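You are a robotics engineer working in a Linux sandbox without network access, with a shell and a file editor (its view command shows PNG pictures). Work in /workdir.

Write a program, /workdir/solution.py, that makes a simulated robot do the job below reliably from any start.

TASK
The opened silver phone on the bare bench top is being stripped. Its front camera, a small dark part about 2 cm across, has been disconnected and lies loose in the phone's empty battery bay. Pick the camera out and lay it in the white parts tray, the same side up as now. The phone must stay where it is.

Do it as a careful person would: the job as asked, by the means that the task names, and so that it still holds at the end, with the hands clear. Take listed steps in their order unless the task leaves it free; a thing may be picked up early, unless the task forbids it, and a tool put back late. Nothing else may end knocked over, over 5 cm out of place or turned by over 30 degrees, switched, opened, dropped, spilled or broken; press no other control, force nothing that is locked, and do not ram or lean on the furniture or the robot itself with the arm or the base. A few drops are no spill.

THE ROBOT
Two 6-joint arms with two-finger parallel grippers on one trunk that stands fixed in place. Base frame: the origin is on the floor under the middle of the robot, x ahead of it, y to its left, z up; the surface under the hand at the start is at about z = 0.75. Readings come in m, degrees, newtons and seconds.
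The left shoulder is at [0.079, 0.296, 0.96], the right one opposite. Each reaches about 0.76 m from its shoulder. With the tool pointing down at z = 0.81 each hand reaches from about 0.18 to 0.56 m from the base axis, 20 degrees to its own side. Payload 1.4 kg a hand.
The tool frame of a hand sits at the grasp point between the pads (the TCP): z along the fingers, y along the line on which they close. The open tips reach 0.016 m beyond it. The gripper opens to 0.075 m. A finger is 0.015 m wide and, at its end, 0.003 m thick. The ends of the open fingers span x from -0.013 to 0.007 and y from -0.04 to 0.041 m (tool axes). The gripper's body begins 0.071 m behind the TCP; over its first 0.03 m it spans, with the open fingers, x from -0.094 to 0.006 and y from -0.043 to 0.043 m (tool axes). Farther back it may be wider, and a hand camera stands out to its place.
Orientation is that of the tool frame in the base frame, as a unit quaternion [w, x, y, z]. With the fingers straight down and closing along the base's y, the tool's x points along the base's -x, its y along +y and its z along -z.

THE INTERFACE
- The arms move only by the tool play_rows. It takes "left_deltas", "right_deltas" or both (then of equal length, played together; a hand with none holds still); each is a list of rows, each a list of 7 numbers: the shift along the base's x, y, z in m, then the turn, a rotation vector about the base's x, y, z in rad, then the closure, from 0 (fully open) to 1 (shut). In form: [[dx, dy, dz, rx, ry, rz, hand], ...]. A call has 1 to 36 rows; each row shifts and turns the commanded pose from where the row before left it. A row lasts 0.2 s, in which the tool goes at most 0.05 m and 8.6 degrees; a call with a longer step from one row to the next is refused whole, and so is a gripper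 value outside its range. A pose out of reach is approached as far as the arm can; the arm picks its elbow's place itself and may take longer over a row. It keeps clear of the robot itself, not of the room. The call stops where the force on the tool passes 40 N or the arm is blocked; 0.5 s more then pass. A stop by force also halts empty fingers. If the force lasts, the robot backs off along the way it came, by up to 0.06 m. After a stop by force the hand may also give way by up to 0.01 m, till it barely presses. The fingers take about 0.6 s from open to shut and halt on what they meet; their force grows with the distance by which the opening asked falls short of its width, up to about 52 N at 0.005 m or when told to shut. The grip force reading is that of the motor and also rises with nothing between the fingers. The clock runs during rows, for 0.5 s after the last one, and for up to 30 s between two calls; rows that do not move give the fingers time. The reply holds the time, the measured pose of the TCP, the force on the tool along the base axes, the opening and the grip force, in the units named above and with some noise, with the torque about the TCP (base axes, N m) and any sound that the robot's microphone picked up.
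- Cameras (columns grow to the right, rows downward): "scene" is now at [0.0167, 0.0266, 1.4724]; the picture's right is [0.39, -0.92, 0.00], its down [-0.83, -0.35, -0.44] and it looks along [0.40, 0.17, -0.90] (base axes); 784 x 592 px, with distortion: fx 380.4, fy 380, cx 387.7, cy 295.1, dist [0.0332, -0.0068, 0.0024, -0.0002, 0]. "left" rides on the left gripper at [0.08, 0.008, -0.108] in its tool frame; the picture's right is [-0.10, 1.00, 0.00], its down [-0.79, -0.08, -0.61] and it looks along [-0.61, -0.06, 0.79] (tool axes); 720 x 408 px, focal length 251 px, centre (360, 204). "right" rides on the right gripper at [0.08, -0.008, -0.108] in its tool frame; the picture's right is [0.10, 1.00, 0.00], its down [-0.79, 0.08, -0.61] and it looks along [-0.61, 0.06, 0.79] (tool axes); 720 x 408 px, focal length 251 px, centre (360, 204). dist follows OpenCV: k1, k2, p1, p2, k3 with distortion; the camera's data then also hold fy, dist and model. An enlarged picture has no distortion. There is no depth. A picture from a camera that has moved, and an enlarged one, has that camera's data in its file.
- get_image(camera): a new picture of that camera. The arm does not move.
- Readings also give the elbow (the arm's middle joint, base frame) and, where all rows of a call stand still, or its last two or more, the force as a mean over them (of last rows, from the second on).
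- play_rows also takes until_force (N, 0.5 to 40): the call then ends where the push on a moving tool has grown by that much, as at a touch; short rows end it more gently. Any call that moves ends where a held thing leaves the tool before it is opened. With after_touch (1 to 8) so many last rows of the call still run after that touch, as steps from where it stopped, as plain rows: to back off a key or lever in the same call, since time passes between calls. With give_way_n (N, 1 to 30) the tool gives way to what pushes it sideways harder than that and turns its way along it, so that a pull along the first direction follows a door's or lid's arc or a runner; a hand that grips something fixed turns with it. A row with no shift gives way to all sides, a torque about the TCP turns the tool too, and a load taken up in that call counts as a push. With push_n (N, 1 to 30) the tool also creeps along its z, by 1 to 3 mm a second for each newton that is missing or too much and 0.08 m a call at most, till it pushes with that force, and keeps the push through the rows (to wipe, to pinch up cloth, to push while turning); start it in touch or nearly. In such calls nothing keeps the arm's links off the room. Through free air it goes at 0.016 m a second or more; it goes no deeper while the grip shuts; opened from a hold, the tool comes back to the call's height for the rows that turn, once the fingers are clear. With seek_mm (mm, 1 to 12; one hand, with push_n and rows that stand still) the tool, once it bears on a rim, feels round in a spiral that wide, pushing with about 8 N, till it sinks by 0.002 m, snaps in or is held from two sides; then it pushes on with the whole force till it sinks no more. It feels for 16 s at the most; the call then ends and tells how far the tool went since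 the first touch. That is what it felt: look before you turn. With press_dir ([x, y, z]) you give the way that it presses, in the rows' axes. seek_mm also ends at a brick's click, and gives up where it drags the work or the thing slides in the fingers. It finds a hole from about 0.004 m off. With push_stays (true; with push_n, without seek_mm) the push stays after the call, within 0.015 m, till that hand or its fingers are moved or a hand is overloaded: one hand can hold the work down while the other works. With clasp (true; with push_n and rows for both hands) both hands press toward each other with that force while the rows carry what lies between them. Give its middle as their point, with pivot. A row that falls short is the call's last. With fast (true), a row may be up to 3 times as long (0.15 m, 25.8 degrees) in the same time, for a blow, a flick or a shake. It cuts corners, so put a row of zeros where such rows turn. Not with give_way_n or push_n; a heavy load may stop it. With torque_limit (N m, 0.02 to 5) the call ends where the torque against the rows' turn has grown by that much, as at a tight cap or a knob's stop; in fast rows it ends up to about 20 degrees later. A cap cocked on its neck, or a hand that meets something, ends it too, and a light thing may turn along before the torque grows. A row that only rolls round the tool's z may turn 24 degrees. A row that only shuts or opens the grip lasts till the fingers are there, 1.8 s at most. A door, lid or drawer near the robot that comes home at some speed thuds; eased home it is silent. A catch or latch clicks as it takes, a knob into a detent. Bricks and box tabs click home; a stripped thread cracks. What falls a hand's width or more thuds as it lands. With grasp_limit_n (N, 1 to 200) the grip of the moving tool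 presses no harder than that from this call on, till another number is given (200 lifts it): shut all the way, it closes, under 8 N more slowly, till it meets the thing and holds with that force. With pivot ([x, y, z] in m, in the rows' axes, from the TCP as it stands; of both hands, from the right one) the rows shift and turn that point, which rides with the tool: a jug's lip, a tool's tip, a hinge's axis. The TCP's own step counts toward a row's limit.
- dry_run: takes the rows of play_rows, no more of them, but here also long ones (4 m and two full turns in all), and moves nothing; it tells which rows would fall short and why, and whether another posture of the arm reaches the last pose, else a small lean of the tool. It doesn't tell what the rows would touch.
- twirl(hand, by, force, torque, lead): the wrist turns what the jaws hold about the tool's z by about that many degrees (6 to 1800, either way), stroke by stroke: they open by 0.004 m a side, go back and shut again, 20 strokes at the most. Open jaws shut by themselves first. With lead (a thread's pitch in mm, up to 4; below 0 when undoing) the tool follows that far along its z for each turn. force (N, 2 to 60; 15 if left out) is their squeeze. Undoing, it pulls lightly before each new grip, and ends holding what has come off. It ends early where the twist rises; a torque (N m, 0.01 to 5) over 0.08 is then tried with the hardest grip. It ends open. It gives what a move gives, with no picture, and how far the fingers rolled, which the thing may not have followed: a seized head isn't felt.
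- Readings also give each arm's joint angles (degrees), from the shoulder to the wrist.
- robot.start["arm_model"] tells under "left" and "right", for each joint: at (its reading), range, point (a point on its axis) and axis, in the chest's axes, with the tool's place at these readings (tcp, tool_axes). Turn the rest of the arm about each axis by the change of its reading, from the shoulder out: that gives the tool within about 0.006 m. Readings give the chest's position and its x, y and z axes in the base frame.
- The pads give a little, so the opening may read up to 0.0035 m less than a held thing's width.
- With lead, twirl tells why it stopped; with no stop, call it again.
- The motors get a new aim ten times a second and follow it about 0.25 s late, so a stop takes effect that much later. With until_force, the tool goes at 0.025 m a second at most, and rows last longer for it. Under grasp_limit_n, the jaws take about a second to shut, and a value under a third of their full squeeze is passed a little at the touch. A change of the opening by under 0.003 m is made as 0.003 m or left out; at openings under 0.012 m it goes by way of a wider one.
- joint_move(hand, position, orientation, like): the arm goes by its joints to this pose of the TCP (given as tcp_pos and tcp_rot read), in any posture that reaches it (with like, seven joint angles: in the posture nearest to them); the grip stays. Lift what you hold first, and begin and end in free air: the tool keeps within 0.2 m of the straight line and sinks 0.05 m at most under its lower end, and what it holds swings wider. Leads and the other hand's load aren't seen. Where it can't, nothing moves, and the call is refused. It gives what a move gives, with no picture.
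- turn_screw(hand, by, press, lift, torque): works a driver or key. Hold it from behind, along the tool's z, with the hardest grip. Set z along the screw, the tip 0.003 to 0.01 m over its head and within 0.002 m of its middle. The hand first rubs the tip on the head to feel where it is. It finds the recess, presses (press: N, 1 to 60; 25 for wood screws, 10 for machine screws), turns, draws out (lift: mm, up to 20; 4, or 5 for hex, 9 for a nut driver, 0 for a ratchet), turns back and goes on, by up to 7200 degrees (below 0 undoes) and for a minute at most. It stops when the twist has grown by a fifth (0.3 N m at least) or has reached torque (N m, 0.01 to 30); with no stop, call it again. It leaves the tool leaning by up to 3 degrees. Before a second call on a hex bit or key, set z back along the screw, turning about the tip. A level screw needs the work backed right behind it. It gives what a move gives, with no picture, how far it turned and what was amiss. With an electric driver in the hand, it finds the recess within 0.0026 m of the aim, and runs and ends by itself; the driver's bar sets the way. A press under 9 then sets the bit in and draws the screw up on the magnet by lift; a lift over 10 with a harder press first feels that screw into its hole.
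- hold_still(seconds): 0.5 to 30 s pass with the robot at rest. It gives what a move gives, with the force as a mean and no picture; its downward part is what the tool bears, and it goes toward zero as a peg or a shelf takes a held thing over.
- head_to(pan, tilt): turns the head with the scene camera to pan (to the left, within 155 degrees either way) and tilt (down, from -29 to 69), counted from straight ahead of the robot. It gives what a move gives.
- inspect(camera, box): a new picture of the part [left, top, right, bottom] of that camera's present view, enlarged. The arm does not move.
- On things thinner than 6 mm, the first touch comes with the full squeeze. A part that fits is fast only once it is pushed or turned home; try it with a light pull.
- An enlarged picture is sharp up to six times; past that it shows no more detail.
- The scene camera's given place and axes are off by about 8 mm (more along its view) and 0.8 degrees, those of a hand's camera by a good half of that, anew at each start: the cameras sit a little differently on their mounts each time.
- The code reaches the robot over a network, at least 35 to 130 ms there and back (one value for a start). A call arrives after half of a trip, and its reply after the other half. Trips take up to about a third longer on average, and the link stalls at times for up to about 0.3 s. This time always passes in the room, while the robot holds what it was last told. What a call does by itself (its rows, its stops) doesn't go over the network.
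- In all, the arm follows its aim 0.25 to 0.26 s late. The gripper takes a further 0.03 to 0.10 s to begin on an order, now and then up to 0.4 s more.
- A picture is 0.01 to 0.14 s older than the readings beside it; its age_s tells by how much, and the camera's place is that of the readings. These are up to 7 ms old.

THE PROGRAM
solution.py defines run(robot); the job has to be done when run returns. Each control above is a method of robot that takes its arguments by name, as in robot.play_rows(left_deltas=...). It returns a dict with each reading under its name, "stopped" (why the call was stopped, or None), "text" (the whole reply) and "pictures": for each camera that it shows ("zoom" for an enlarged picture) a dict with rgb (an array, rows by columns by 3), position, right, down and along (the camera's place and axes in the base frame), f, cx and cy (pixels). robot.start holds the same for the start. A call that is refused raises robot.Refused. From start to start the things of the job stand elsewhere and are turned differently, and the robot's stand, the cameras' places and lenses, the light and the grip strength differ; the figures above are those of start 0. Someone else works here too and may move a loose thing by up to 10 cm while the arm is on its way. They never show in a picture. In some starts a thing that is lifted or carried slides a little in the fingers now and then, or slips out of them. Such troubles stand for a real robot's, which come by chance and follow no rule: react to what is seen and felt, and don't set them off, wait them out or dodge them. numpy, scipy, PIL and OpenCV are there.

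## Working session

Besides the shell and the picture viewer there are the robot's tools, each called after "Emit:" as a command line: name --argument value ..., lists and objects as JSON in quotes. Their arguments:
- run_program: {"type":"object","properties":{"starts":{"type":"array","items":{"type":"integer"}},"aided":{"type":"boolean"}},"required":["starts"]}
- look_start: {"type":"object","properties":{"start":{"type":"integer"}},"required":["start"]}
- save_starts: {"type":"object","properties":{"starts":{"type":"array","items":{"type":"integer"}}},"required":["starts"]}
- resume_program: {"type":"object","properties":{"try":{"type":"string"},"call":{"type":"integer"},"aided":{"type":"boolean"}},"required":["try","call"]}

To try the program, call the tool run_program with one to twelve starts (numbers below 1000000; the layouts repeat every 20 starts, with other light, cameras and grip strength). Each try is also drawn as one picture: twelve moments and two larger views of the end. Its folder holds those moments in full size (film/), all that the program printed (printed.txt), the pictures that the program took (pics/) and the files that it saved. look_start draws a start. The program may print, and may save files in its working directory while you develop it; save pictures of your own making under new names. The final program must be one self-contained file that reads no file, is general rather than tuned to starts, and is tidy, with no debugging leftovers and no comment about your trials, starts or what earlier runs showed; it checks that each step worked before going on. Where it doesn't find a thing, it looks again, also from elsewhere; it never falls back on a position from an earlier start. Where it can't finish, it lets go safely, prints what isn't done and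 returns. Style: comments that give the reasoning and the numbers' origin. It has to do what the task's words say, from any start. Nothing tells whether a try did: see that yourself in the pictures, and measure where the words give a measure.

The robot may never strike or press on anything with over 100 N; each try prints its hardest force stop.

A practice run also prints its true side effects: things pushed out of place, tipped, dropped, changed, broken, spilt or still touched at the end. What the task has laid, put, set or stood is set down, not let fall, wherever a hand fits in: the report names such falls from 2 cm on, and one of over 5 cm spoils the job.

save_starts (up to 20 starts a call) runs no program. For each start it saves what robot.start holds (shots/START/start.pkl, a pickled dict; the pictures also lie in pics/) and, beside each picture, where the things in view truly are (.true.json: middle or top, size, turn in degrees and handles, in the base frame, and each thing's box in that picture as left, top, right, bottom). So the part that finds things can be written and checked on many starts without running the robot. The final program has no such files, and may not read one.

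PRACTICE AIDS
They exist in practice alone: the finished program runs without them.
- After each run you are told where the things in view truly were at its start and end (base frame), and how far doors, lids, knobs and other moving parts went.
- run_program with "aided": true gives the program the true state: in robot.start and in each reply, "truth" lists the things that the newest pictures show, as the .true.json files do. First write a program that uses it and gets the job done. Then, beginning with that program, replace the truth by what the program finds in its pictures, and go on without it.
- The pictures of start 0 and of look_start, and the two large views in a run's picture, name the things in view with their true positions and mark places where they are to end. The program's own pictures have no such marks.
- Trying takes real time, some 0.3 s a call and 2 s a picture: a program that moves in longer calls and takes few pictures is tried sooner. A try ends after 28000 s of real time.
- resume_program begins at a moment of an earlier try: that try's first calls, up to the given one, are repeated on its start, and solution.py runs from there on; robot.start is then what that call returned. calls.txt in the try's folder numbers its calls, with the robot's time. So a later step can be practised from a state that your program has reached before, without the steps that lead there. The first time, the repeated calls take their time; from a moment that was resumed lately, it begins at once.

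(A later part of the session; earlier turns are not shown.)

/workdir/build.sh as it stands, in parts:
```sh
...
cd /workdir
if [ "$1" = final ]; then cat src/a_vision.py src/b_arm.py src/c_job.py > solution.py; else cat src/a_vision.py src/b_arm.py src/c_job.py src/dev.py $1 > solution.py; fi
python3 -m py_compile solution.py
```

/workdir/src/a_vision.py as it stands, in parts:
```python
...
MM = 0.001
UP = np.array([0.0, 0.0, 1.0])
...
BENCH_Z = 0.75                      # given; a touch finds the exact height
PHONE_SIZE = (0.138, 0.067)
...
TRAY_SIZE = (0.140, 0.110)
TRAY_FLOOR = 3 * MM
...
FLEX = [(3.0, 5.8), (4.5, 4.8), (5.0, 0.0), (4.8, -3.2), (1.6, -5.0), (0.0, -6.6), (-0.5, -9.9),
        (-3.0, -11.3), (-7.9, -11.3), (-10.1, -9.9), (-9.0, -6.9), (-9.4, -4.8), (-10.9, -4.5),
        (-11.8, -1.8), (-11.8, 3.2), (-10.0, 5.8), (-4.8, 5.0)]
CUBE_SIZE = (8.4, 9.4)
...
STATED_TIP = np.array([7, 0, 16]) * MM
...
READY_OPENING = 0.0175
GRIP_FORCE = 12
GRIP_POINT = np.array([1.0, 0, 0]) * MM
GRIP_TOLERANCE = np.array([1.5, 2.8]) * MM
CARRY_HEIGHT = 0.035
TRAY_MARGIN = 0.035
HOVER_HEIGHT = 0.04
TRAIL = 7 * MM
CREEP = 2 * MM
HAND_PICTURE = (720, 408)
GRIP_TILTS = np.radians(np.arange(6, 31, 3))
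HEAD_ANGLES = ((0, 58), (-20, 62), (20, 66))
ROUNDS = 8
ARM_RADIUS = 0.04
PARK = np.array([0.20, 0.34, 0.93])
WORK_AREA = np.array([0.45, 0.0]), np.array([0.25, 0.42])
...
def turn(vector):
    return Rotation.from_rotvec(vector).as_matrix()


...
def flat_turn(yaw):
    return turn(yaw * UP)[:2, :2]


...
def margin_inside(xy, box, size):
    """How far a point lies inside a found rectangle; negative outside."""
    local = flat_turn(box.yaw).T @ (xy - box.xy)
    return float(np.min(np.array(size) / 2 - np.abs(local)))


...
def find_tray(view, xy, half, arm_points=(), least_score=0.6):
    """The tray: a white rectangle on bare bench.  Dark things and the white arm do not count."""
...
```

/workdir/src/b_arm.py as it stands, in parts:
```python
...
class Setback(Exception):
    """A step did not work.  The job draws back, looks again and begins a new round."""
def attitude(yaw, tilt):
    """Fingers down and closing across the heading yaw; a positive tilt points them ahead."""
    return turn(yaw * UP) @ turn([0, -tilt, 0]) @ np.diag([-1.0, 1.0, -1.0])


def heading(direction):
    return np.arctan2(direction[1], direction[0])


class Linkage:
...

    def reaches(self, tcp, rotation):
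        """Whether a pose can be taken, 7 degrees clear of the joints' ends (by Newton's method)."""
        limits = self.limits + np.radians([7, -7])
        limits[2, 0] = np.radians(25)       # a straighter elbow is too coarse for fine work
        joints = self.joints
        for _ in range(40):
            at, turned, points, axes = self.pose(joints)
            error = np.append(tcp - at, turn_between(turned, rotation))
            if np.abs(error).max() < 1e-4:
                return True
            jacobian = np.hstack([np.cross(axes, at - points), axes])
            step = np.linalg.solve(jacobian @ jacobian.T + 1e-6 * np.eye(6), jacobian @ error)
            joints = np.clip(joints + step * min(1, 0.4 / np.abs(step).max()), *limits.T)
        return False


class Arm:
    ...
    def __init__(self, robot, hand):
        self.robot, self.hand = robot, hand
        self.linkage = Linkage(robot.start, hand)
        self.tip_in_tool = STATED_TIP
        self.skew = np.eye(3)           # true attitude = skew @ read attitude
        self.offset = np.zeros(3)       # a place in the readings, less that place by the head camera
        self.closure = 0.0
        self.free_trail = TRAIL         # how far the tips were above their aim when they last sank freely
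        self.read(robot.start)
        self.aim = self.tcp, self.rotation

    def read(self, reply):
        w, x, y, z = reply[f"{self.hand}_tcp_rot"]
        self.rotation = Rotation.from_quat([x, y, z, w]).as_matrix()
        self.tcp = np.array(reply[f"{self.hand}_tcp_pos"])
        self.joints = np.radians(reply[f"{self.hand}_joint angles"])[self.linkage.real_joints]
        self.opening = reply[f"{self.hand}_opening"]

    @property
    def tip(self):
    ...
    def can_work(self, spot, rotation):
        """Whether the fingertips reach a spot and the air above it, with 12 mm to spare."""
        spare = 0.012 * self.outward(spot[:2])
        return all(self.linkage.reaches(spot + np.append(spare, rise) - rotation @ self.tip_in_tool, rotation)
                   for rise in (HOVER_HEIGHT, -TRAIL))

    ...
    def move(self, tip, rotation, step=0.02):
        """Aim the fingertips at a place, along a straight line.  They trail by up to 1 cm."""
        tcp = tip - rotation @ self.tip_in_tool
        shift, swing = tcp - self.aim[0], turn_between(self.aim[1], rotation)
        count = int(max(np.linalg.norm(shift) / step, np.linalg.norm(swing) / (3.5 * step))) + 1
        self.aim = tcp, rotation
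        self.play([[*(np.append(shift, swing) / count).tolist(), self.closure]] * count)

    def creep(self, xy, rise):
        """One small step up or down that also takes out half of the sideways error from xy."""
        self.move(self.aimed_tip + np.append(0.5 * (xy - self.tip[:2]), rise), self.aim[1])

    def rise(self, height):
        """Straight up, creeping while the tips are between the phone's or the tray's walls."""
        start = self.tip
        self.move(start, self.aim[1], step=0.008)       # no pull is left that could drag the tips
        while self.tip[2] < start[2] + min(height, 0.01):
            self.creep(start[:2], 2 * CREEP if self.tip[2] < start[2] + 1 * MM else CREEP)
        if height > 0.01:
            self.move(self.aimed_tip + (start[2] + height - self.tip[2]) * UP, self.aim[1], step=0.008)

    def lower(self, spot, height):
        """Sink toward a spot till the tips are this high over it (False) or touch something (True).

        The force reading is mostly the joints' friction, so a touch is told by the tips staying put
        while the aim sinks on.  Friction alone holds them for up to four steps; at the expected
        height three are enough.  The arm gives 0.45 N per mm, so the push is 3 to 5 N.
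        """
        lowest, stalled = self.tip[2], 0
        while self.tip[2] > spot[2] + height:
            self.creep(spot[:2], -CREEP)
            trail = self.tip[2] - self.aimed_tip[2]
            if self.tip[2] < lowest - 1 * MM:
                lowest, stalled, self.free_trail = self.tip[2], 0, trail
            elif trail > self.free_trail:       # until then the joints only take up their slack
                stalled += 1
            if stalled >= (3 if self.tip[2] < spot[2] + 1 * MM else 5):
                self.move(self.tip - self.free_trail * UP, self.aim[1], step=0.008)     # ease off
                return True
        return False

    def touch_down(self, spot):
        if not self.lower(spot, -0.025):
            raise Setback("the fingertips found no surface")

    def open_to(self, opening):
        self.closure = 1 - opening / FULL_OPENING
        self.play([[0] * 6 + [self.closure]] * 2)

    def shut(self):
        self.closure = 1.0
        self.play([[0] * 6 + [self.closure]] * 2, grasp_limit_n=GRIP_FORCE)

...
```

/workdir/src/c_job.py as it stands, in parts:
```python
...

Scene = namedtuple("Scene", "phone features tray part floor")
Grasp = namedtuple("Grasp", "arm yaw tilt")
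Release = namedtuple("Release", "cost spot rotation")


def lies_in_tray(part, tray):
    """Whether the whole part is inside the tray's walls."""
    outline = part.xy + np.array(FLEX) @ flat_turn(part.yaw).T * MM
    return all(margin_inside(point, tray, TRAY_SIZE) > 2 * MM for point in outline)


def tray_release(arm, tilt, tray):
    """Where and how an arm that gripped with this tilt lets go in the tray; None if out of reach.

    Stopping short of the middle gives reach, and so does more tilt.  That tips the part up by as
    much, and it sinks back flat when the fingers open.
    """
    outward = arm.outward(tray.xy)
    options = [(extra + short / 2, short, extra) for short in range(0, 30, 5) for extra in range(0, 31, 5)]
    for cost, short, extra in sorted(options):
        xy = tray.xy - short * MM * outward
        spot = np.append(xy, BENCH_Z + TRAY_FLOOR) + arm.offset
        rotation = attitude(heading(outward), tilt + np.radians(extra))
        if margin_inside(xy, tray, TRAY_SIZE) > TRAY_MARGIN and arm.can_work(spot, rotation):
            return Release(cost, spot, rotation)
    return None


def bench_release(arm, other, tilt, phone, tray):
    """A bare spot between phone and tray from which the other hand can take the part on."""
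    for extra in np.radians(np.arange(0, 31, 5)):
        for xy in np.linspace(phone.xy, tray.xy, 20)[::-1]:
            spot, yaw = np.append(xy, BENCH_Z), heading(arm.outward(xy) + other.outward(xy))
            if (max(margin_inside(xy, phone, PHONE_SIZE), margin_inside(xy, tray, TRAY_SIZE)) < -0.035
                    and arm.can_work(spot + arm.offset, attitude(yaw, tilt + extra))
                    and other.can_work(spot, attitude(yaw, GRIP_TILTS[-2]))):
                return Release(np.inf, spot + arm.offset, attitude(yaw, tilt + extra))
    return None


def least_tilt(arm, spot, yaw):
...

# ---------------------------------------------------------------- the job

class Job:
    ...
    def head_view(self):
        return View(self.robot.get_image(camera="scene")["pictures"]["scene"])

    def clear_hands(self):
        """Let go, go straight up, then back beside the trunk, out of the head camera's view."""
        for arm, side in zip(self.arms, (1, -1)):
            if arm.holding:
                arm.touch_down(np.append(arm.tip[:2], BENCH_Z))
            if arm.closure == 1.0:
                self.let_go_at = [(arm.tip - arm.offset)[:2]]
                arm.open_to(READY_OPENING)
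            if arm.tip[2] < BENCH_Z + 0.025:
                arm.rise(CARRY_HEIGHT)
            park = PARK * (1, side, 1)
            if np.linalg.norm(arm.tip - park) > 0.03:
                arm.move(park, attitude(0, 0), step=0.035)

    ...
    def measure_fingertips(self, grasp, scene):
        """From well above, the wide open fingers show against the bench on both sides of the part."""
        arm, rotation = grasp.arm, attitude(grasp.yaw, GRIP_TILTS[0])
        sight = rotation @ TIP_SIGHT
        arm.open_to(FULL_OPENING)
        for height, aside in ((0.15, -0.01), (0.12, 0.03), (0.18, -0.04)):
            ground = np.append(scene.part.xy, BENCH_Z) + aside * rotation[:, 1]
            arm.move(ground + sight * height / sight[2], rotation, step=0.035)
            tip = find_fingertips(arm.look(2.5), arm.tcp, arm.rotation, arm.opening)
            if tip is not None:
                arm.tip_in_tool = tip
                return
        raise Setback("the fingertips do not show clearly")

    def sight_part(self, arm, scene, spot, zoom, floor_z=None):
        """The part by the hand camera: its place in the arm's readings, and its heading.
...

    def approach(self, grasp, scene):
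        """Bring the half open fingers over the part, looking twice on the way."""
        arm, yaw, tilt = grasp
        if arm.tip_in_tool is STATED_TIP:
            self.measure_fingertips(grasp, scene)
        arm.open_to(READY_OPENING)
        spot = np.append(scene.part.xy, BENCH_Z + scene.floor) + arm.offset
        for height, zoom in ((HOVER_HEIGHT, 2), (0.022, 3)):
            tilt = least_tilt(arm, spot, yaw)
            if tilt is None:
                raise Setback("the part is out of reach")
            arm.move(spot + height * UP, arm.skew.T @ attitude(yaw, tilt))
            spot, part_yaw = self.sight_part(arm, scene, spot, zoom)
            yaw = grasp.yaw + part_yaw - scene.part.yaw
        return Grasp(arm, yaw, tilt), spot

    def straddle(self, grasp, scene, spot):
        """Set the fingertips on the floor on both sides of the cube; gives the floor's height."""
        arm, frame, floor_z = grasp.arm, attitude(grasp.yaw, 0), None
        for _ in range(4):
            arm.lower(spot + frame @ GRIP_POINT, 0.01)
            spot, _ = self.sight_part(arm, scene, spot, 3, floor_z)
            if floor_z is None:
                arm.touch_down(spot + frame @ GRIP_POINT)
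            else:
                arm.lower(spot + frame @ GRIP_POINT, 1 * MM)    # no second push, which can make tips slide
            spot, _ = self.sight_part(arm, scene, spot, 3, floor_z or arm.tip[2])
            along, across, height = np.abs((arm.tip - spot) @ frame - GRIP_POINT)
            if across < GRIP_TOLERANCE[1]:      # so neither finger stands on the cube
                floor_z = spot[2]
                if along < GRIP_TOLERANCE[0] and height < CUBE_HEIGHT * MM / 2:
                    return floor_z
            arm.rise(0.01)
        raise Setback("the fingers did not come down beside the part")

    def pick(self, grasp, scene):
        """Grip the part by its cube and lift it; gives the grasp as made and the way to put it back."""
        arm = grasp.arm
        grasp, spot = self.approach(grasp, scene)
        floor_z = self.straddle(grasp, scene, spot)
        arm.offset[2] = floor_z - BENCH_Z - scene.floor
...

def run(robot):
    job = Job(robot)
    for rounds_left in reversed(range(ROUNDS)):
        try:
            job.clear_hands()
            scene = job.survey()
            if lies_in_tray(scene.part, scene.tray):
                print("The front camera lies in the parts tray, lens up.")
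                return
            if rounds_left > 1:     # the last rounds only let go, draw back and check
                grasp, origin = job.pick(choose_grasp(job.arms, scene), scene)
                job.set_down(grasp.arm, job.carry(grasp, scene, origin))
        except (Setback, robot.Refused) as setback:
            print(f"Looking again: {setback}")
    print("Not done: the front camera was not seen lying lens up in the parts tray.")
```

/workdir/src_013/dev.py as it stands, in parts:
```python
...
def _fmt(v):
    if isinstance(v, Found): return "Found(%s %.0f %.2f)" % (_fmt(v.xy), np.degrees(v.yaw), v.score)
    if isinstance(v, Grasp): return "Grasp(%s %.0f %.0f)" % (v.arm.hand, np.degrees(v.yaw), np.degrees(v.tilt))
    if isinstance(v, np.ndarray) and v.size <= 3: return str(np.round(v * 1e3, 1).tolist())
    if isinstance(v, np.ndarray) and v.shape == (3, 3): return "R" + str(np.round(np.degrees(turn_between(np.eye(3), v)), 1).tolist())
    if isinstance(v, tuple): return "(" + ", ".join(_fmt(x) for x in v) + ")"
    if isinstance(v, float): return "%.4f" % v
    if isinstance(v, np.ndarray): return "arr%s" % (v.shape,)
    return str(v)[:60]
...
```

View /tmp/m.png

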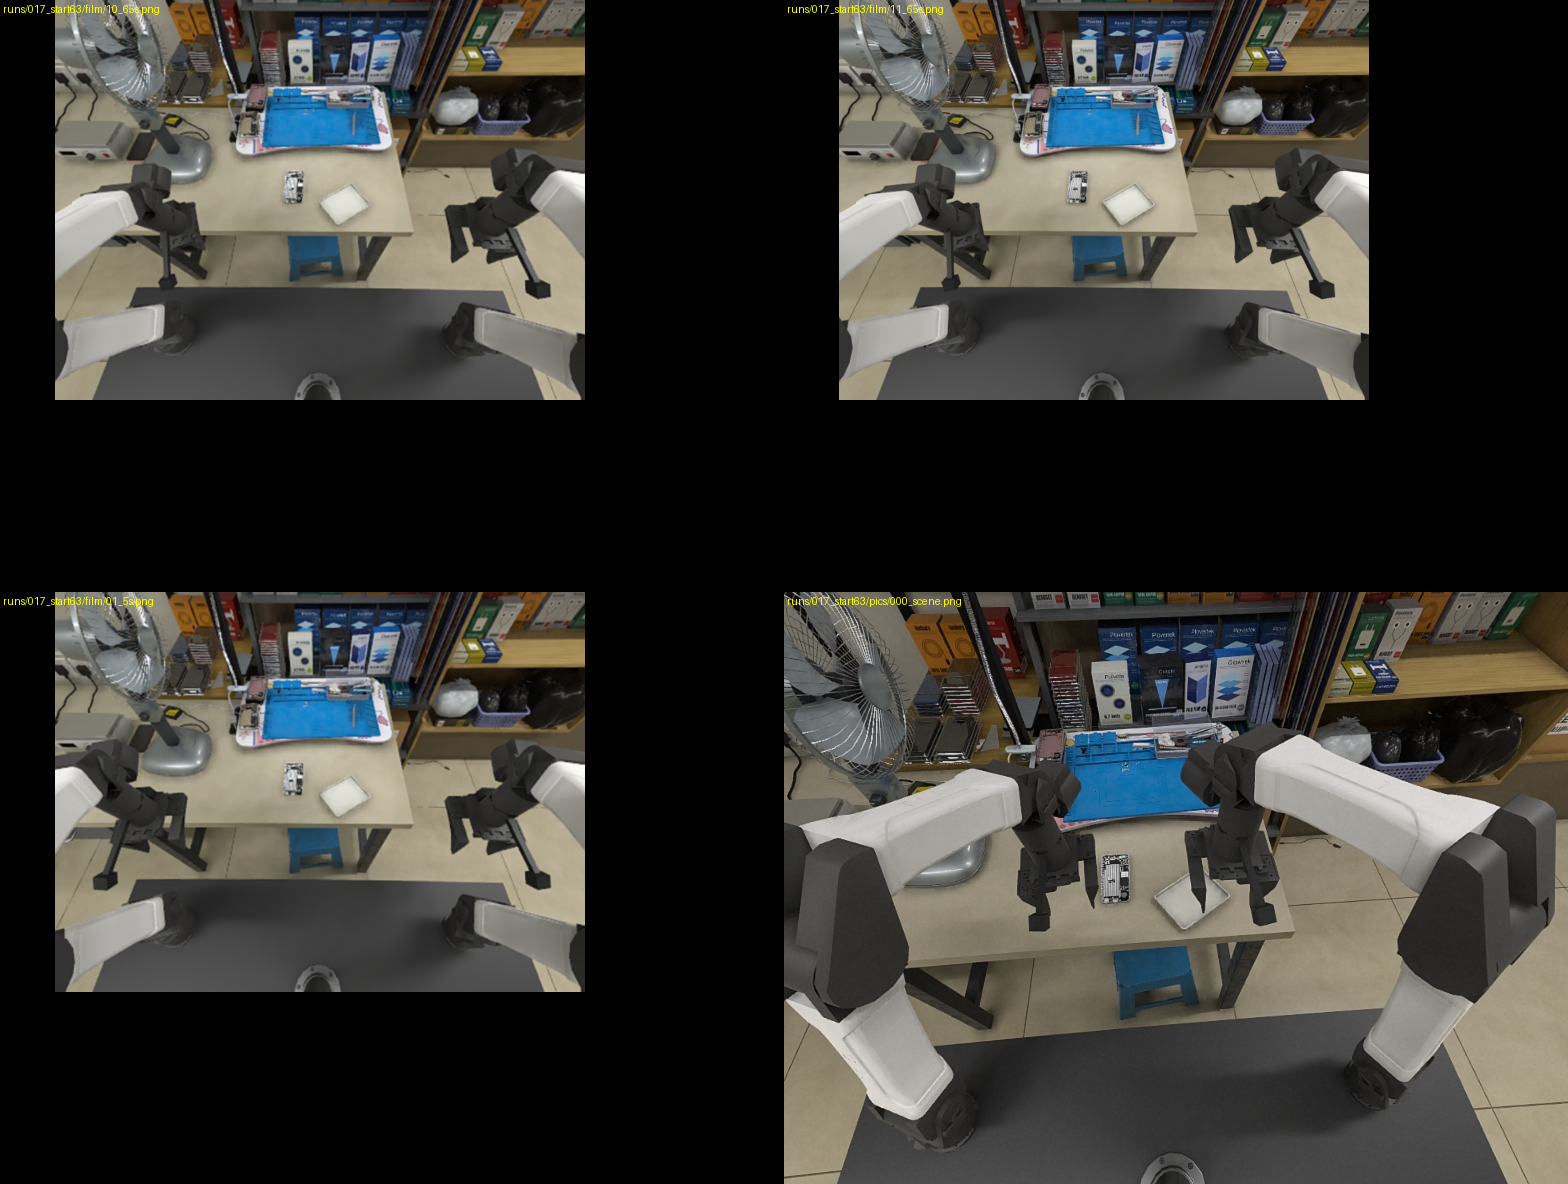

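```bash
cd /workdir && cat > touchstat.py <<'EOF'
import re,glob,sys,numpy as np
pat=re.compile(r"move (\w) tip \[(.*?)\] lead \[(.*?)\] open (\S+) Fz (\S+)")
D=[]
for f in sorted(sum([glob.glob(f"runs/{p}_start*/dev.txt") for p in sys.argv[1:]],[])):
    seq=[];prev=None
    for l in open(f):
        m=pat.search(l)
        if m:
            tip=np.array(eval(m[2]));lead=np.array(eval(m[3]));aim=tip[2]-lead[2]
            if prev is not None and abs(aim-prev+2)<0.25: seq.append((tip[2],lead[2],float(m[5])))
            else:
                if seq: last=seq
                seq=[]
            prev=aim
        elif l.startswith("touch_down"):
            D.append((f[5:16],np.array(last)))
free=[];cont=[]
for n,s in D:
    if len(s)<5: continue
    zf=s[-1,0]
    if zf>770: continue
    fr=s[s[:,0]>zf+2.2]; c=s[s[:,0]<zf+0.7]
    if len(fr)>3: free.append((n,fr[:,2].max(),((fr[1:,2]+fr[:-1,2])/2).max(),fr[-4:,2].mean()))
    cont.append((n,c[:,2]))
import collections
by=collections.defaultdict(list)
for n,a,b,c in free: by[n].append((a,b,c))
for n,v in by.items():
    v=np.array(v); cs=[c for m,c in cont if m==n and len(c)>=3]
    print(n,len(v),"free max %.1f max2 %.1f mean %.1f"%(v[:,0].max(),v[:,1].max(),v[:,2].mean()),"contact steps",[np.round(np.mean([c[i] for c in cs if len(c)>i]),1).item() for i in range(5) if any(len(c)>i for c in cs)])
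EOF
python3 touchstat.py 012 013 014 016 017
```

```text
013_start23 2 free max 2.9 max2 2.1 mean 1.6 contact steps [0.8, 2.5, 4.0, 3.5]
013_start26 10 free max 4.0 max2 3.0 mean 1.2 contact steps [2.2, 2.9, 3.6, 4.2, 4.4]
013_start28 2 free max 3.1 max2 2.4 mean 2.2 contact steps [4.0, 4.2, 5.7, 6.1, 7.1]
013_start34 2 free max 3.2 max2 2.8 mean 1.3 contact steps [3.2, 2.7, 4.2, 3.4, 4.4]
014_start26 2 free max 2.7 max2 2.5 mean 1.4 contact steps [2.9, 4.2, 4.2, 4.6, 5.0]
014_start46 5 free max 3.1 max2 2.5 mean 1.4 contact steps [2.8, 3.8, 4.1, 4.4, 4.2]
016_start26 10 free max 2.3 max2 2.2 mean 0.8 contact steps [1.7, 2.5, 2.9, 3.4, 3.7]
016_start40 14 free max 3.3 max2 3.0 mean 1.6 contact steps [2.5, 3.5, 4.1, 4.6, 7.2]
016_start43 8 free max 2.8 max2 2.3 mean 1.4 contact steps [3.0, 3.9, 4.8, 5.0, 5.9]
017_start37 12 free max 4.5 max2 4.5 mean 1.2 contact steps [2.4, 3.2, 3.9, 3.8, 6.8]
017_start60 12 free max 2.6 max2 2.5 mean 1.3 contact steps [3.1, 3.8, 4.5, 4.8, 6.7]
017_start63 1 free max 1.7 max2 1.5 mean 1.4 contact steps [1.8, 1.9, 3.6, 3.9, 5.1]
```

```bash
cd /workdir && python3 - <<'EOF'
p='src/b_arm.py'; s=open(p).read()
a=s.index("    def lower(self, spot, height):"); b=s.index("    def touch_down(self, spot):")
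s=s[:a]+'''    def lower(self, spot, height):
        """Sink toward a spot till the tips are this high over it (False) or touch something (True).

        The joints' friction alone reads as up to 3 N and can hold the tips for four steps, so a touch
        needs both signs: the tips stay put (three steps are enough at the expected height), and the
        force is well over that of free sinking.  At 0.45 N per mm the push is then 3 to 5 N.
        """
        lowest, stalled = self.tip[2], 0
        while self.tip[2] > spot[2] + height:
            self.creep(spot[:2], -CREEP)
            stalled += 1
            if self.tip[2] < lowest - 1 * MM:
                lowest, stalled = self.tip[2], 0
                self.friction += 0.3 * (self.push - self.friction)
            if stalled >= (3 if self.tip[2] < spot[2] + 1 * MM else 5) and self.push > self.friction + 2:
                self.relax()
                return True
        return False

'''+s[b:]
s=s.replace('''        self.move(start, self.aim[1], step=0.008)       # no pull is left that could drag the tips
''','''        self.relax()
''')
s=s.replace('''    def creep(self, xy, rise):''','''    def relax(self):
        """Aim where the tips are, so that no push is left to drag them or what they stand on."""
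        self.move(self.tip, self.aim[1], step=0.008)

    def creep(self, xy, rise):''')
s=s.replace("        self.free_trail = TRAIL         # how far the tips were above their aim when they last sank freely\n","        self.friction = 1.5             # N; the push that is read while the hand sinks freely\n")
s=s.replace('''        self.opening = reply[f"{self.hand}_opening"]
''','''        self.opening = reply[f"{self.hand}_opening"]
        self.push = reply[f"{self.hand}_wrist_force"][2]
''')
open(p,'w').write(s)

p='src/a_vision.py'; s=open(p).read()
s=s.replace("GRIP_POINT = np.array([1.0, 0, 0]) * MM\nGRIP_TOLERANCE = np.array([1.5, 2.8]) * MM\n","GRIP_AIM = 0.5 * MM\nGRIP_RANGE = (-0.5 * MM, 4.5 * MM)\nGRIP_PLAY = 2.8 * MM\n")
s=s.replace("GRIP_TILTS = np.radians(np.arange(6, 31, 3))\n","GRIP_TILTS = range(6, 31, 3)\nRELEASE_TILTS = range(6, 40, 3)\nTIPPING = 27\n")
s=s.replace("PARK = np.array([0.20, 0.34, 0.93])","PARK = np.array([0.26, 0.31, 0.93])")
open(p,'w').write(s)

p='src/b_arm.py'; s=open(p).read()
s=s.replace('''    """Fingers down and closing across the heading yaw; a positive tilt points them ahead."""
    return turn(yaw * UP) @ turn([0, -tilt, 0]) @ np.diag([-1.0, 1.0, -1.0])''','''    """Fingers down and closing across the heading yaw; the tilt, in degrees, points them ahead."""
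    return turn(yaw * UP) @ turn([0, -np.radians(tilt), 0]) @ np.diag([-1.0, 1.0, -1.0])''')
open(p,'w').write(s)

p='src/c_job.py'; s=open(p).read()
a=s.index("Scene = namedtuple"); b=s.index("# ---------------------------------------------------------------- the job")
s=s[:a]+'''Scene = namedtuple("Scene", "phone features tray part floor")
Grasp = namedtuple("Grasp", "arm yaw tilt")
Release = namedtuple("Release", "spot yaw tilt")


def lies_in_tray(part, tray):
    """Whether the whole part is inside the tray's walls."""
    outline = part.xy + np.array(FLEX) @ flat_turn(part.yaw).T * MM
    return all(margin_inside(point, tray, TRAY_SIZE) > 2 * MM for point in outline)


def tray_release(arm, tray, tilts):
    """Where and with which of these tilts an arm lets go in the tray; None if it is out of reach.

    Tilt gives reach, and so does stopping short of the middle; 2 mm of that count as a degree.
    """
    outward = arm.outward(tray.xy)
    for _, short, tilt in sorted((tilt + short / 2, short, tilt) for short in (0, 10, 20) for tilt in tilts):
        xy = tray.xy - short * MM * outward
        release = Release(np.append(xy, BENCH_Z + TRAY_FLOOR) + arm.offset, heading(outward), tilt)
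        if (margin_inside(xy, tray, TRAY_SIZE) > TRAY_MARGIN
                and arm.can_work(release.spot, attitude(release.yaw, tilt))):
            return release
    return None


def bench_release(arm, other, phone, tray, tilts):
    """A bare spot between phone and tray from which the other hand can take the part on."""
    for tilt in tilts:
        for xy in np.linspace(phone.xy, tray.xy, 20)[::-1]:
            spot, yaw = np.append(xy, BENCH_Z), heading(arm.outward(xy) + other.outward(xy))
            if (max(margin_inside(xy, phone, PHONE_SIZE), margin_inside(xy, tray, TRAY_SIZE)) < -0.035
                    and arm.can_work(spot + arm.offset, attitude(yaw, tilt))
                    and other.can_work(spot, attitude(yaw, GRIP_TILTS[-3]))):
                return Release(spot + arm.offset, yaw, tilt)
    return None


def plan_grasp(arm, spot, yaw, tray):
    """A cost and the most upright grasp that reaches the spot and, if it can, the tray too.

    An upright grip is the surest.  More tilt at the tray tips the part up by the difference; it
    sinks back flat when it is set down.
    """
    release = tray_release(arm, tray, RELEASE_TILTS)
    for tilt in GRIP_TILTS:
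        tipping = max(release.tilt - tilt, 0) if release else 0
        if tipping <= TIPPING and arm.can_work(spot, arm.skew.T @ attitude(yaw, tilt)):
            return tilt ** 2 / 8 + (tipping if release else 200), Grasp(arm, yaw, tilt)
    return np.inf, None


def choose_grasp(arms, scene):
    """The best hand, and the better of the two headings in which the fingers meet the cube's sides."""
    spot = np.append(scene.part.xy, BENCH_Z + scene.floor)
    _, grasp = min((plan_grasp(arm, spot + arm.offset, scene.part.yaw + half_turn, scene.tray)
                    for arm in arms for half_turn in (0, np.pi)), key=lambda option: option[0])
    if grasp is None:
        raise Setback("neither hand reaches the part")
    return grasp


'''+s[b:]
a=s.index("    def approach("); b=s.index("def run(robot):")
s=s[:a]+'''    def approach(self, grasp, scene):
        """Bring the half open fingers over the part, looking twice on the way."""
        arm, yaw = grasp.arm, grasp.yaw
        turn_from_part = yaw - scene.part.yaw
        if arm.tip_in_tool is STATED_TIP:
            self.measure_fingertips(grasp, scene)
        arm.open_to(READY_OPENING)
        spot = np.append(scene.part.xy, BENCH_Z + scene.floor) + arm.offset
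        for height, zoom in ((HOVER_HEIGHT, 2), (0.022, 3)):
            _, grasp = plan_grasp(arm, spot, yaw, scene.tray)
            if grasp is None:
                raise Setback("the part is out of reach")
            arm.move(spot + height * UP, arm.skew.T @ attitude(yaw, grasp.tilt))
            spot, part_yaw = self.sight_part(arm, scene, spot, zoom)
            yaw = part_yaw + turn_from_part
        return grasp, spot

    def straddle(self, grasp, scene, spot):
        """Set the fingertips on the floor on both sides of the cube; gives the floor's height."""
        arm, frame, floor_z = grasp.arm, turn(grasp.yaw * UP), None
        aim = GRIP_AIM * frame[:, 0]
        for _ in range(4):
            arm.lower(spot + aim, 0.01)
            spot, _ = self.sight_part(arm, scene, spot, 3, floor_z)
            if floor_z is None:
                arm.touch_down(spot + aim)
            else:
                arm.lower(spot + aim, 1 * MM)       # no second push, which can make the tips slide
            spot, _ = self.sight_part(arm, scene, spot, 3, floor_z or arm.tip[2])
            along, across, height = (arm.tip - spot) @ frame
            if abs(across) < GRIP_PLAY:             # so neither finger stands on the cube
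                floor_z = spot[2]
                if GRIP_RANGE[0] < along < GRIP_RANGE[1] and height < 1.5 * MM:
                    return floor_z
            arm.rise(0.01)
        raise Setback("the fingers did not come down beside the part")

    def pick(self, grasp, scene):
        """Grip the part by its cube and lift it; gives the grasp as made and the way to put it back."""
        arm = grasp.arm
        grasp, spot = self.approach(grasp, scene)
        floor_z = self.straddle(grasp, scene, spot)
        arm.offset[2] = floor_z - BENCH_Z - scene.floor
        origin = Release(np.append(arm.tip[:2], floor_z), grasp.yaw, grasp.tilt)
        arm.shut()
        if abs(arm.opening - CUBE_SIZE[1] * MM) > 2 * MM:
            arm.open_to(READY_OPENING)
            raise Setback("the fingers did not close on the part's cube")
        arm.rise(CARRY_HEIGHT)
        if not arm.holding:
            raise Setback("the part slipped out of the fingers")
        return grasp, origin

    def carry(self, grasp, scene, origin):
        """Take the part over the tray, and follow the tray if it is moved meanwhile."""
        arm, tray = grasp.arm, scene.tray
        other = self.arms[arm is self.arms[0]]
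        tilts = [tilt for tilt in RELEASE_TILTS if 0 <= tilt - grasp.tilt <= TIPPING]
        for _ in range(4):
            release = tray_release(arm, tray, tilts) or bench_release(arm, other, scene.phone, tray, tilts)
            if release is None:
                break
            # The second place, back where the part came from, leaves the head a free view.
            for place in (release, origin):
                arm.move(place.spot + CARRY_HEIGHT * UP, attitude(place.yaw, place.tilt))
                seen = find_tray(self.head_view(), tray.xy, 0.2, arm.outline(), least_score=0.5)
                if seen is not None:
                    break
            else:
                break
            if place is release and np.linalg.norm(seen.xy - tray.xy) < 0.01:
                return release
            tray = seen
        print("The tray cannot be seen or reached, so the part goes back where it was.")
        arm.move(origin.spot + CARRY_HEIGHT * UP, attitude(origin.yaw, origin.tilt))
        return origin

    def set_down(self, arm, release):
        arm.move(release.spot + 0.022 * UP, arm.aim[1], step=0.008)
        arm.touch_down(release.spot)
        arm.open_to(READY_OPENING)
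        self.let_go_at = [(arm.tip - arm.offset)[:2]]
        arm.rise(CARRY_HEIGHT)


'''+s[b:]
s=s.replace("arm.move(park, attitude(0, 0), step=0.035)","arm.move(park, attitude(0, 0))").replace(", rotation, step=0.035)",", rotation)")
open(p,'w').write(s)
p='src/dev.py'; s=open(p).read()
s=s.replace("np.degrees(v.yaw), np.degrees(v.tilt))","np.degrees(v.yaw), v.tilt)")
s=s.replace('''    if isinstance(v, np.ndarray) and v.size <= 3''','''    if isinstance(v, Release): return "Release(%s %.0f %.0f)" % (_fmt(v.spot), np.degrees(v.yaw), v.tilt)
    if isinstance(v, np.ndarray) and v.size <= 3''')
open(p,'w').write(s)
EOF
cat > show.py <<'EOF'
import re,sys,glob,numpy as np
for d in sorted(sum([glob.glob(f"/workdir/runs/{p}*") for p in sys.argv[1:]],[]),key=lambda d:(d.split('/')[-1][:3],int(d.split('start')[-1]))):
    out=[];ph=[];cam=None;tr=[];pend=None
    for l in open(d+"/dev.txt"):
        m=re.search(r" phone \[(.*?)\] (-?\d+)",l)
        if m: ph.append(np.array(eval(m[1])+(float(m[2]),)))
        m=re.search(r" camera \[(.*?)\] (-?\d+)",l)
        if m: cam=np.array(eval(m[1]))
        m=re.search(r" tray \[(.*?)\] (-?\d+)",l)
        if m and eval(m[1])[0]<600: tr.append(np.array(eval(m[1])+(float(m[2]),)))
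        if l.startswith("== approach"): out.append(re.search(r"Grasp\((.*?)\)",l)[1].replace("left","L").replace("right","R").replace(" ","/"))
        elif l.startswith("sight_part"):
            v=eval(re.search(r"\[.*?\]",l)[0])
            if v[2]<2.0: out.append("s(%.1f,%.1f,%.1f)"%tuple(v))
        elif l.startswith("shut"): out.append("shut"+re.search(r"open (\S+)",l)[1])
        elif l.startswith("== carry"): out.append("rel"+l.strip().split()[-1][:-1])
        elif l.startswith("   find_tray"): out.append("T"+l.strip().split()[-1].strip(")"))
        elif l.startswith("   bench_release"): out.append("BENCH")
        elif l.startswith("STOPPED"): out.append("STOP:"+l[8:].split(":")[1][:28])
        elif re.match(r"!! (pick|carry|set_down|clear_hands|choose_grasp) ",l): out.append("!!"+l.strip()[3:70])
        elif l.startswith("   find_fingertips None"): out.append("tipsNone")
        elif l.startswith("   locate_camera None"): out.append("pnpNone")
        elif l.startswith("cpu"): out.append(l.strip().replace(" ",""))
    loc=None
    if tr:
        a=np.radians(tr[-1][3]+90); e=(cam-tr[-1][:3])[:2]; loc=np.round([e@[np.cos(a),np.sin(a)],e@[-np.sin(a),np.cos(a)]]).astype(int).tolist()
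    print(d.split('/')[-1]," ".join(out),"| phone",(ph[-1]-ph[0])[[0,1,3]].astype(int).tolist(),"tray",tr and (tr[-1]-tr[0])[[0,1,3]].astype(int).tolist(),"part in tray",loc,cam[2])
EOF
./build.sh && echo ok
```

```text
ok
```

Emit:
run_program --starts '[46,66,39,63]' --aided true

```text
start 46: the program ran to its end; ended at 390 s after 397 calls; force stops 0; side effects: none; picture: runs/018_start46/film.png
truly, at the start (base frame, m): front camera middle [0.476, 0.049, 0.753], turned -90.0 degrees; white parts tray top [0.447, -0.21, 0.753], turned -165.0 degrees; opened phone middle [0.48, 0.04, 0.753], turned -90.0 degrees; parts tray middle [0.447, -0.21, 0.757], turned -165.0 degrees; fan dial middle [0.565, 0.483, 0.952], turned to 0.0 degrees (shut 0.0, open 120.0); speaker module middle [0.43, 0.02, 0.753], turned -90.0 degrees; logic board middle [0.49, 0.032, 0.753], turned -90.0 degrees; table fan middle [0.599, 0.475, 0.935], turned -92.0 degrees; fan rotor middle [0.593, 0.41, 1.156], turned to -0.2 degrees (shut 0.0, open 360.0); tilting fan head middle [0.594, 0.44, 1.157], turned to -0.0 degrees (shut 0.0, open 30.0); rear camera middle [0.541, 0.02, 0.753], turned -90.0 degrees
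truly, at the end (base frame, m): front camera middle [0.453, -0.209, 0.756], turned -77.0 degrees; white parts tray top [0.449, -0.219, 0.753], turned -165.0 degrees; opened phone middle [0.48, 0.04, 0.753], turned -90.0 degrees; parts tray middle [0.449, -0.219, 0.757], turned -165.0 degrees; speaker module middle [0.43, 0.02, 0.753], turned -90.0 degrees; table fan middle [0.599, 0.475, 0.935], turned -92.0 degrees; fan rotor middle [0.593, 0.41, 1.156], turned to -0.2 degrees (shut 0.0, open 360.0); tilting fan head middle [0.594, 0.44, 1.157], turned to -0.0 degrees (shut 0.0, open 30.0); logic board middle [0.49, 0.032, 0.753], turned -90.0 degrees
truly, parts that move: fan dial turns from 0 (shut) to 120 (open) degrees: 0 at the start, 0 to 0 on the way, 0 at the end; fan rotor turns from 0 (shut) to 360 (open) degrees: -0.2 at the start, -0.2 to -0.2 on the way, -0.2 at the end; tilting fan head turns from 0 (shut) to 30 (open) degrees: -0 at the start, -0 to -0 on the way, -0 at the end; tweezer arm turns from 0 (shut) to 3 (open) degrees: 3.2 at the start, 3.2 to 3.2 on the way, 3.2 at the end; cross screwdriver swivel turns from 0 (shut) to 360 (open) degrees: -1.6 at the start, -1.6 to -1.6 on the way, -1.6 at the end
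Looking again: the fingers did not close on the part's cube
Looking again: the left arm: stopped in row 14 (left hand): the held thing left the tool; the commanded pose is now the measured one
Looking again: the fingers did not close on the part's cube
Looking again: the fingers did not close on the part's cube
The front camera lies in the parts tray, lens up.

start 66: the program ran to its end; ended at 99 s after 91 calls; force stops 0; side effects: none; picture: runs/018_start66/film.png
truly, at the start (base frame, m): front camera middle [0.476, 0.049, 0.753], turned -90.0 degrees; white parts tray top [0.447, -0.21, 0.753], turned -165.0 degrees; opened phone middle [0.48, 0.04, 0.753], turned -90.0 degrees; parts tray middle [0.447, -0.21, 0.757], turned -165.0 degrees; speaker module middle [0.43, 0.02, 0.753], turned -90.0 degrees; logic board middle [0.49, 0.032, 0.753], turned -90.0 degrees; rear camera middle [0.541, 0.02, 0.753], turned -90.0 degrees; speaker module middle [0.699, 0.206, 0.8], turned -85.0 degrees; tweezer arm middle [0.759, -0.186, 0.792], turned to 3.2 degrees (shut 0.0, open 3.0)
truly, at the end (base frame, m): front camera middle [0.451, -0.196, 0.756], turned -141.0 degrees; white parts tray top [0.446, -0.21, 0.753], turned -165.0 degrees; opened phone middle [0.48, 0.04, 0.753], turned -90.0 degrees; parts tray middle [0.446, -0.21, 0.757], turned -165.0 degrees; fan dial middle [0.566, 0.481, 0.951], turned to 0.0 degrees (shut 0.0, open 120.0); speaker module middle [0.43, 0.02, 0.753], turned -90.0 degrees; table fan middle [0.601, 0.474, 0.935], turned -90.0 degrees; fan rotor middle [0.597, 0.409, 1.156], turned to -0.2 degrees (shut 0.0, open 360.0); logic board middle [0.49, 0.032, 0.753], turned -90.0 degrees; tilting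 fan head middle [0.597, 0.439, 1.157], turned to -0.0 degrees (shut 0.0, open 30.0)
truly, parts that move: tweezer arm turns from 0 (shut) to 3 (open) degrees: 3.2 at the start, 3.2 to 3.2 on the way, 3.2 at the end; fan dial turns from 0 (shut) to 120 (open) degrees: 0 at the start, 0 to 0 on the way, 0 at the end; fan rotor turns from 0 (shut) to 360 (open) degrees: -0.2 at the start, -0.2 to -0.2 on the way, -0.2 at the end; tilting fan head turns from 0 (shut) to 30 (open) degrees: -0 at the start, -0 to -0 on the way, -0 at the end; cross screwdriver swivel turns from 0 (shut) to 360 (open) degrees: -1.6 at the start, -1.6 to -1.6 on the way, -1.6 at the end
The front camera lies in the parts tray, lens up.

start 39: the program ran to its end; ended at 100 s after 102 calls; force stops 0; side effects: none; picture: runs/018_start39/film.png
truly, at the start (base frame, m): front camera middle [0.426, 0.149, 0.753], turned -90.0 degrees; white parts tray top [0.442, -0.127, 0.753], turned -105.0 degrees; opened phone middle [0.43, 0.14, 0.753], turned -90.0 degrees; parts tray middle [0.442, -0.127, 0.757], turned -105.0 degrees; speaker module middle [0.38, 0.12, 0.753], turned -90.0 degrees; logic board middle [0.44, 0.132, 0.753], turned -90.0 degrees; rear camera middle [0.491, 0.12, 0.753], turned -90.0 degrees; speaker module middle [0.649, 0.306, 0.8], turned -85.0 degrees; tweezer arm middle [0.709, -0.086, 0.792], turned to 3.2 degrees (shut 0.0, open 3.0)
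truly, at the end (base frame, m): front camera middle [0.446, -0.119, 0.756], turned -141.0 degrees; white parts tray top [0.442, -0.127, 0.753], turned -105.0 degrees; opened phone middle [0.43, 0.14, 0.753], turned -90.0 degrees; speaker module middle [0.38, 0.12, 0.753], turned -90.0 degrees; logic board middle [0.44, 0.132, 0.753], turned -90.0 degrees; parts tray middle [0.442, -0.127, 0.757], turned -105.0 degrees; rear camera middle [0.491, 0.12, 0.753], turned -90.0 degrees; speaker module middle [0.649, 0.306, 0.8], turned -85.0 degrees; fan rotor middle [0.547, 0.509, 1.156], turned to -0.2 degrees (shut 0.0, open 360.0); table fan middle [0.551, 0.574, 0.935], turned -90.0 degrees; tilting fan head middle [0.547, 0.539, 1.157], turned to -0.0 degrees (shut 0.0, open 30.0)
truly, parts that move: tweezer arm turns from 0 (shut) to 3 (open) degrees: 3.2 at the start, 3.2 to 3.2 on the way, 3.2 at the end; fan rotor turns from 0 (shut) to 360 (open) degrees: -0.2 at the start, -0.2 to -0.2 on the way, -0.2 at the end; tilting fan head turns from 0 (shut) to 30 (open) degrees: -0 at the start, -0 to -0 on the way, -0 at the end; fan dial turns from 0 (shut) to 120 (open) degrees: 0 at the start, 0 to 0 on the way, 0 at the end
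The front camera lies in the parts tray, lens up.

start 63: the program ran to its end; ended at 60 s after 49 calls; force stops 0; side effects: none; picture: runs/018_start63/film.png
truly, at the start (base frame, m): front camera middle [0.526, 0.099, 0.753], turned -90.0 degrees; white parts tray top [0.459, -0.085, 0.753], turned 34.0 degrees; opened phone middle [0.53, 0.09, 0.753], turned -90.0 degrees; speaker module middle [0.48, 0.07, 0.753], turned -90.0 degrees; logic board middle [0.539, 0.082, 0.753], turned -90.0 degrees; parts tray middle [0.459, -0.085, 0.757], turned 34.0 degrees; rear camera middle [0.591, 0.07, 0.753], turned -90.0 degrees
truly, at the end (base frame, m): front camera middle [0.435, -0.077, 0.756], turned -130.0 degrees; white parts tray top [0.459, -0.085, 0.753], turned 34.0 degrees; opened phone middle [0.53, 0.09, 0.753], turned -90.0 degrees; parts tray middle [0.459, -0.085, 0.757], turned 34.0 degrees; speaker module middle [0.48, 0.07, 0.753], turned -90.0 degrees; phone screw middle [0.492, 0.062, 0.753], turned -90.0 degrees; logic board middle [0.54, 0.082, 0.753], turned -90.0 degrees; fan dial middle [0.616, 0.531, 0.951], turned to 0.0 degrees (shut 0.0, open 120.0); phone screw middle [0.561, 0.062, 0.753], turned -90.0 degrees; rear camera middle [0.591, 0.07, 0.753], turned -90.0 degrees; table fan middle [0.651, 0.524, 0.935], turned -90.0 degrees
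truly, parts that move: fan dial turns from 0 (shut) to 120 (open) degrees: 0 at the start, 0 to 0 on the way, 0 at the end; tweezer arm turns from 0 (shut) to 3 (open) degrees: 3.2 at the start, 3.2 to 3.2 on the way, 3.2 at the end
Looking again: the left arm: stopped in row 11 (left hand): the held thing left the tool; the commanded pose is now the measured one
The front camera lies in the parts tray, lens up.
```

```bash
cd /workdir && python3 show.py 018
```

```text
018_start39 T0.94 L/0/6 s(-1.6,1.7,0.0) s(2.0,0.1,0.7) shut9.6 T0.71 rel27 T0.95 cpu9 | phone [0, 0, 0] tray [0, 0, 0] part in tray [2, 9] 756.0
018_start46 T0.93 L/2/12 s(1.0,1.6,0.0) shut0.0 !!pick Setback("the fingers did not close on the part's cube") T0.94 L/2/12 s(6.6,-1.4,0.0) s(0.9,0.1,-1.9) shut9.2 STOP: the held thing left the too !!carry Setback('the left arm: stopped in row 14 (left hand): the hel T0.93 pnpNone pnpNone R/300/6 pnpNone s(8.8,-13.6,0.0) s(2.3,-1.3,0.8) shut0.0 !!pick Setback("the fingers did not close on the part's cube") T0.93 pnpNone pnpNone R/298/6 pnpNone s(-2.5,7.1,0.0) s(0.4,-0.2,0.8) shut0.0 !!pick Setback("the fingers did not close on the part's cube") T0.94 pnpNone pnpNone R/300/6 pnpNone s(0.9,-1.4,0.0) shut9.2 T0.71 rel6 T0.94 cpu35 | phone [0, 0, 0] tray [2, -9, 0] part in tray [-9, 6] 756.0
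018_start63 T0.89 L/0/15 s(2.6,0.2,0.0) shut9.4 STOP: the held thing left the too !!carry Setback('the left arm: stopped in row 11 (left hand): the hel T0.89 cpu8 | phone [0, 0, 0] tray [0, 0, 0] part in tray [20, 15] 756.0
018_start66 T0.92 L/0/12 s(6.4,-0.3,0.0) s(0.8,2.3,-0.2) shut9.3 T0.59 rel39 T0.92 cpu10 | phone [0, 0, 0] tray [-1, 0, 0] part in tray [-12, 8] 756.0
```

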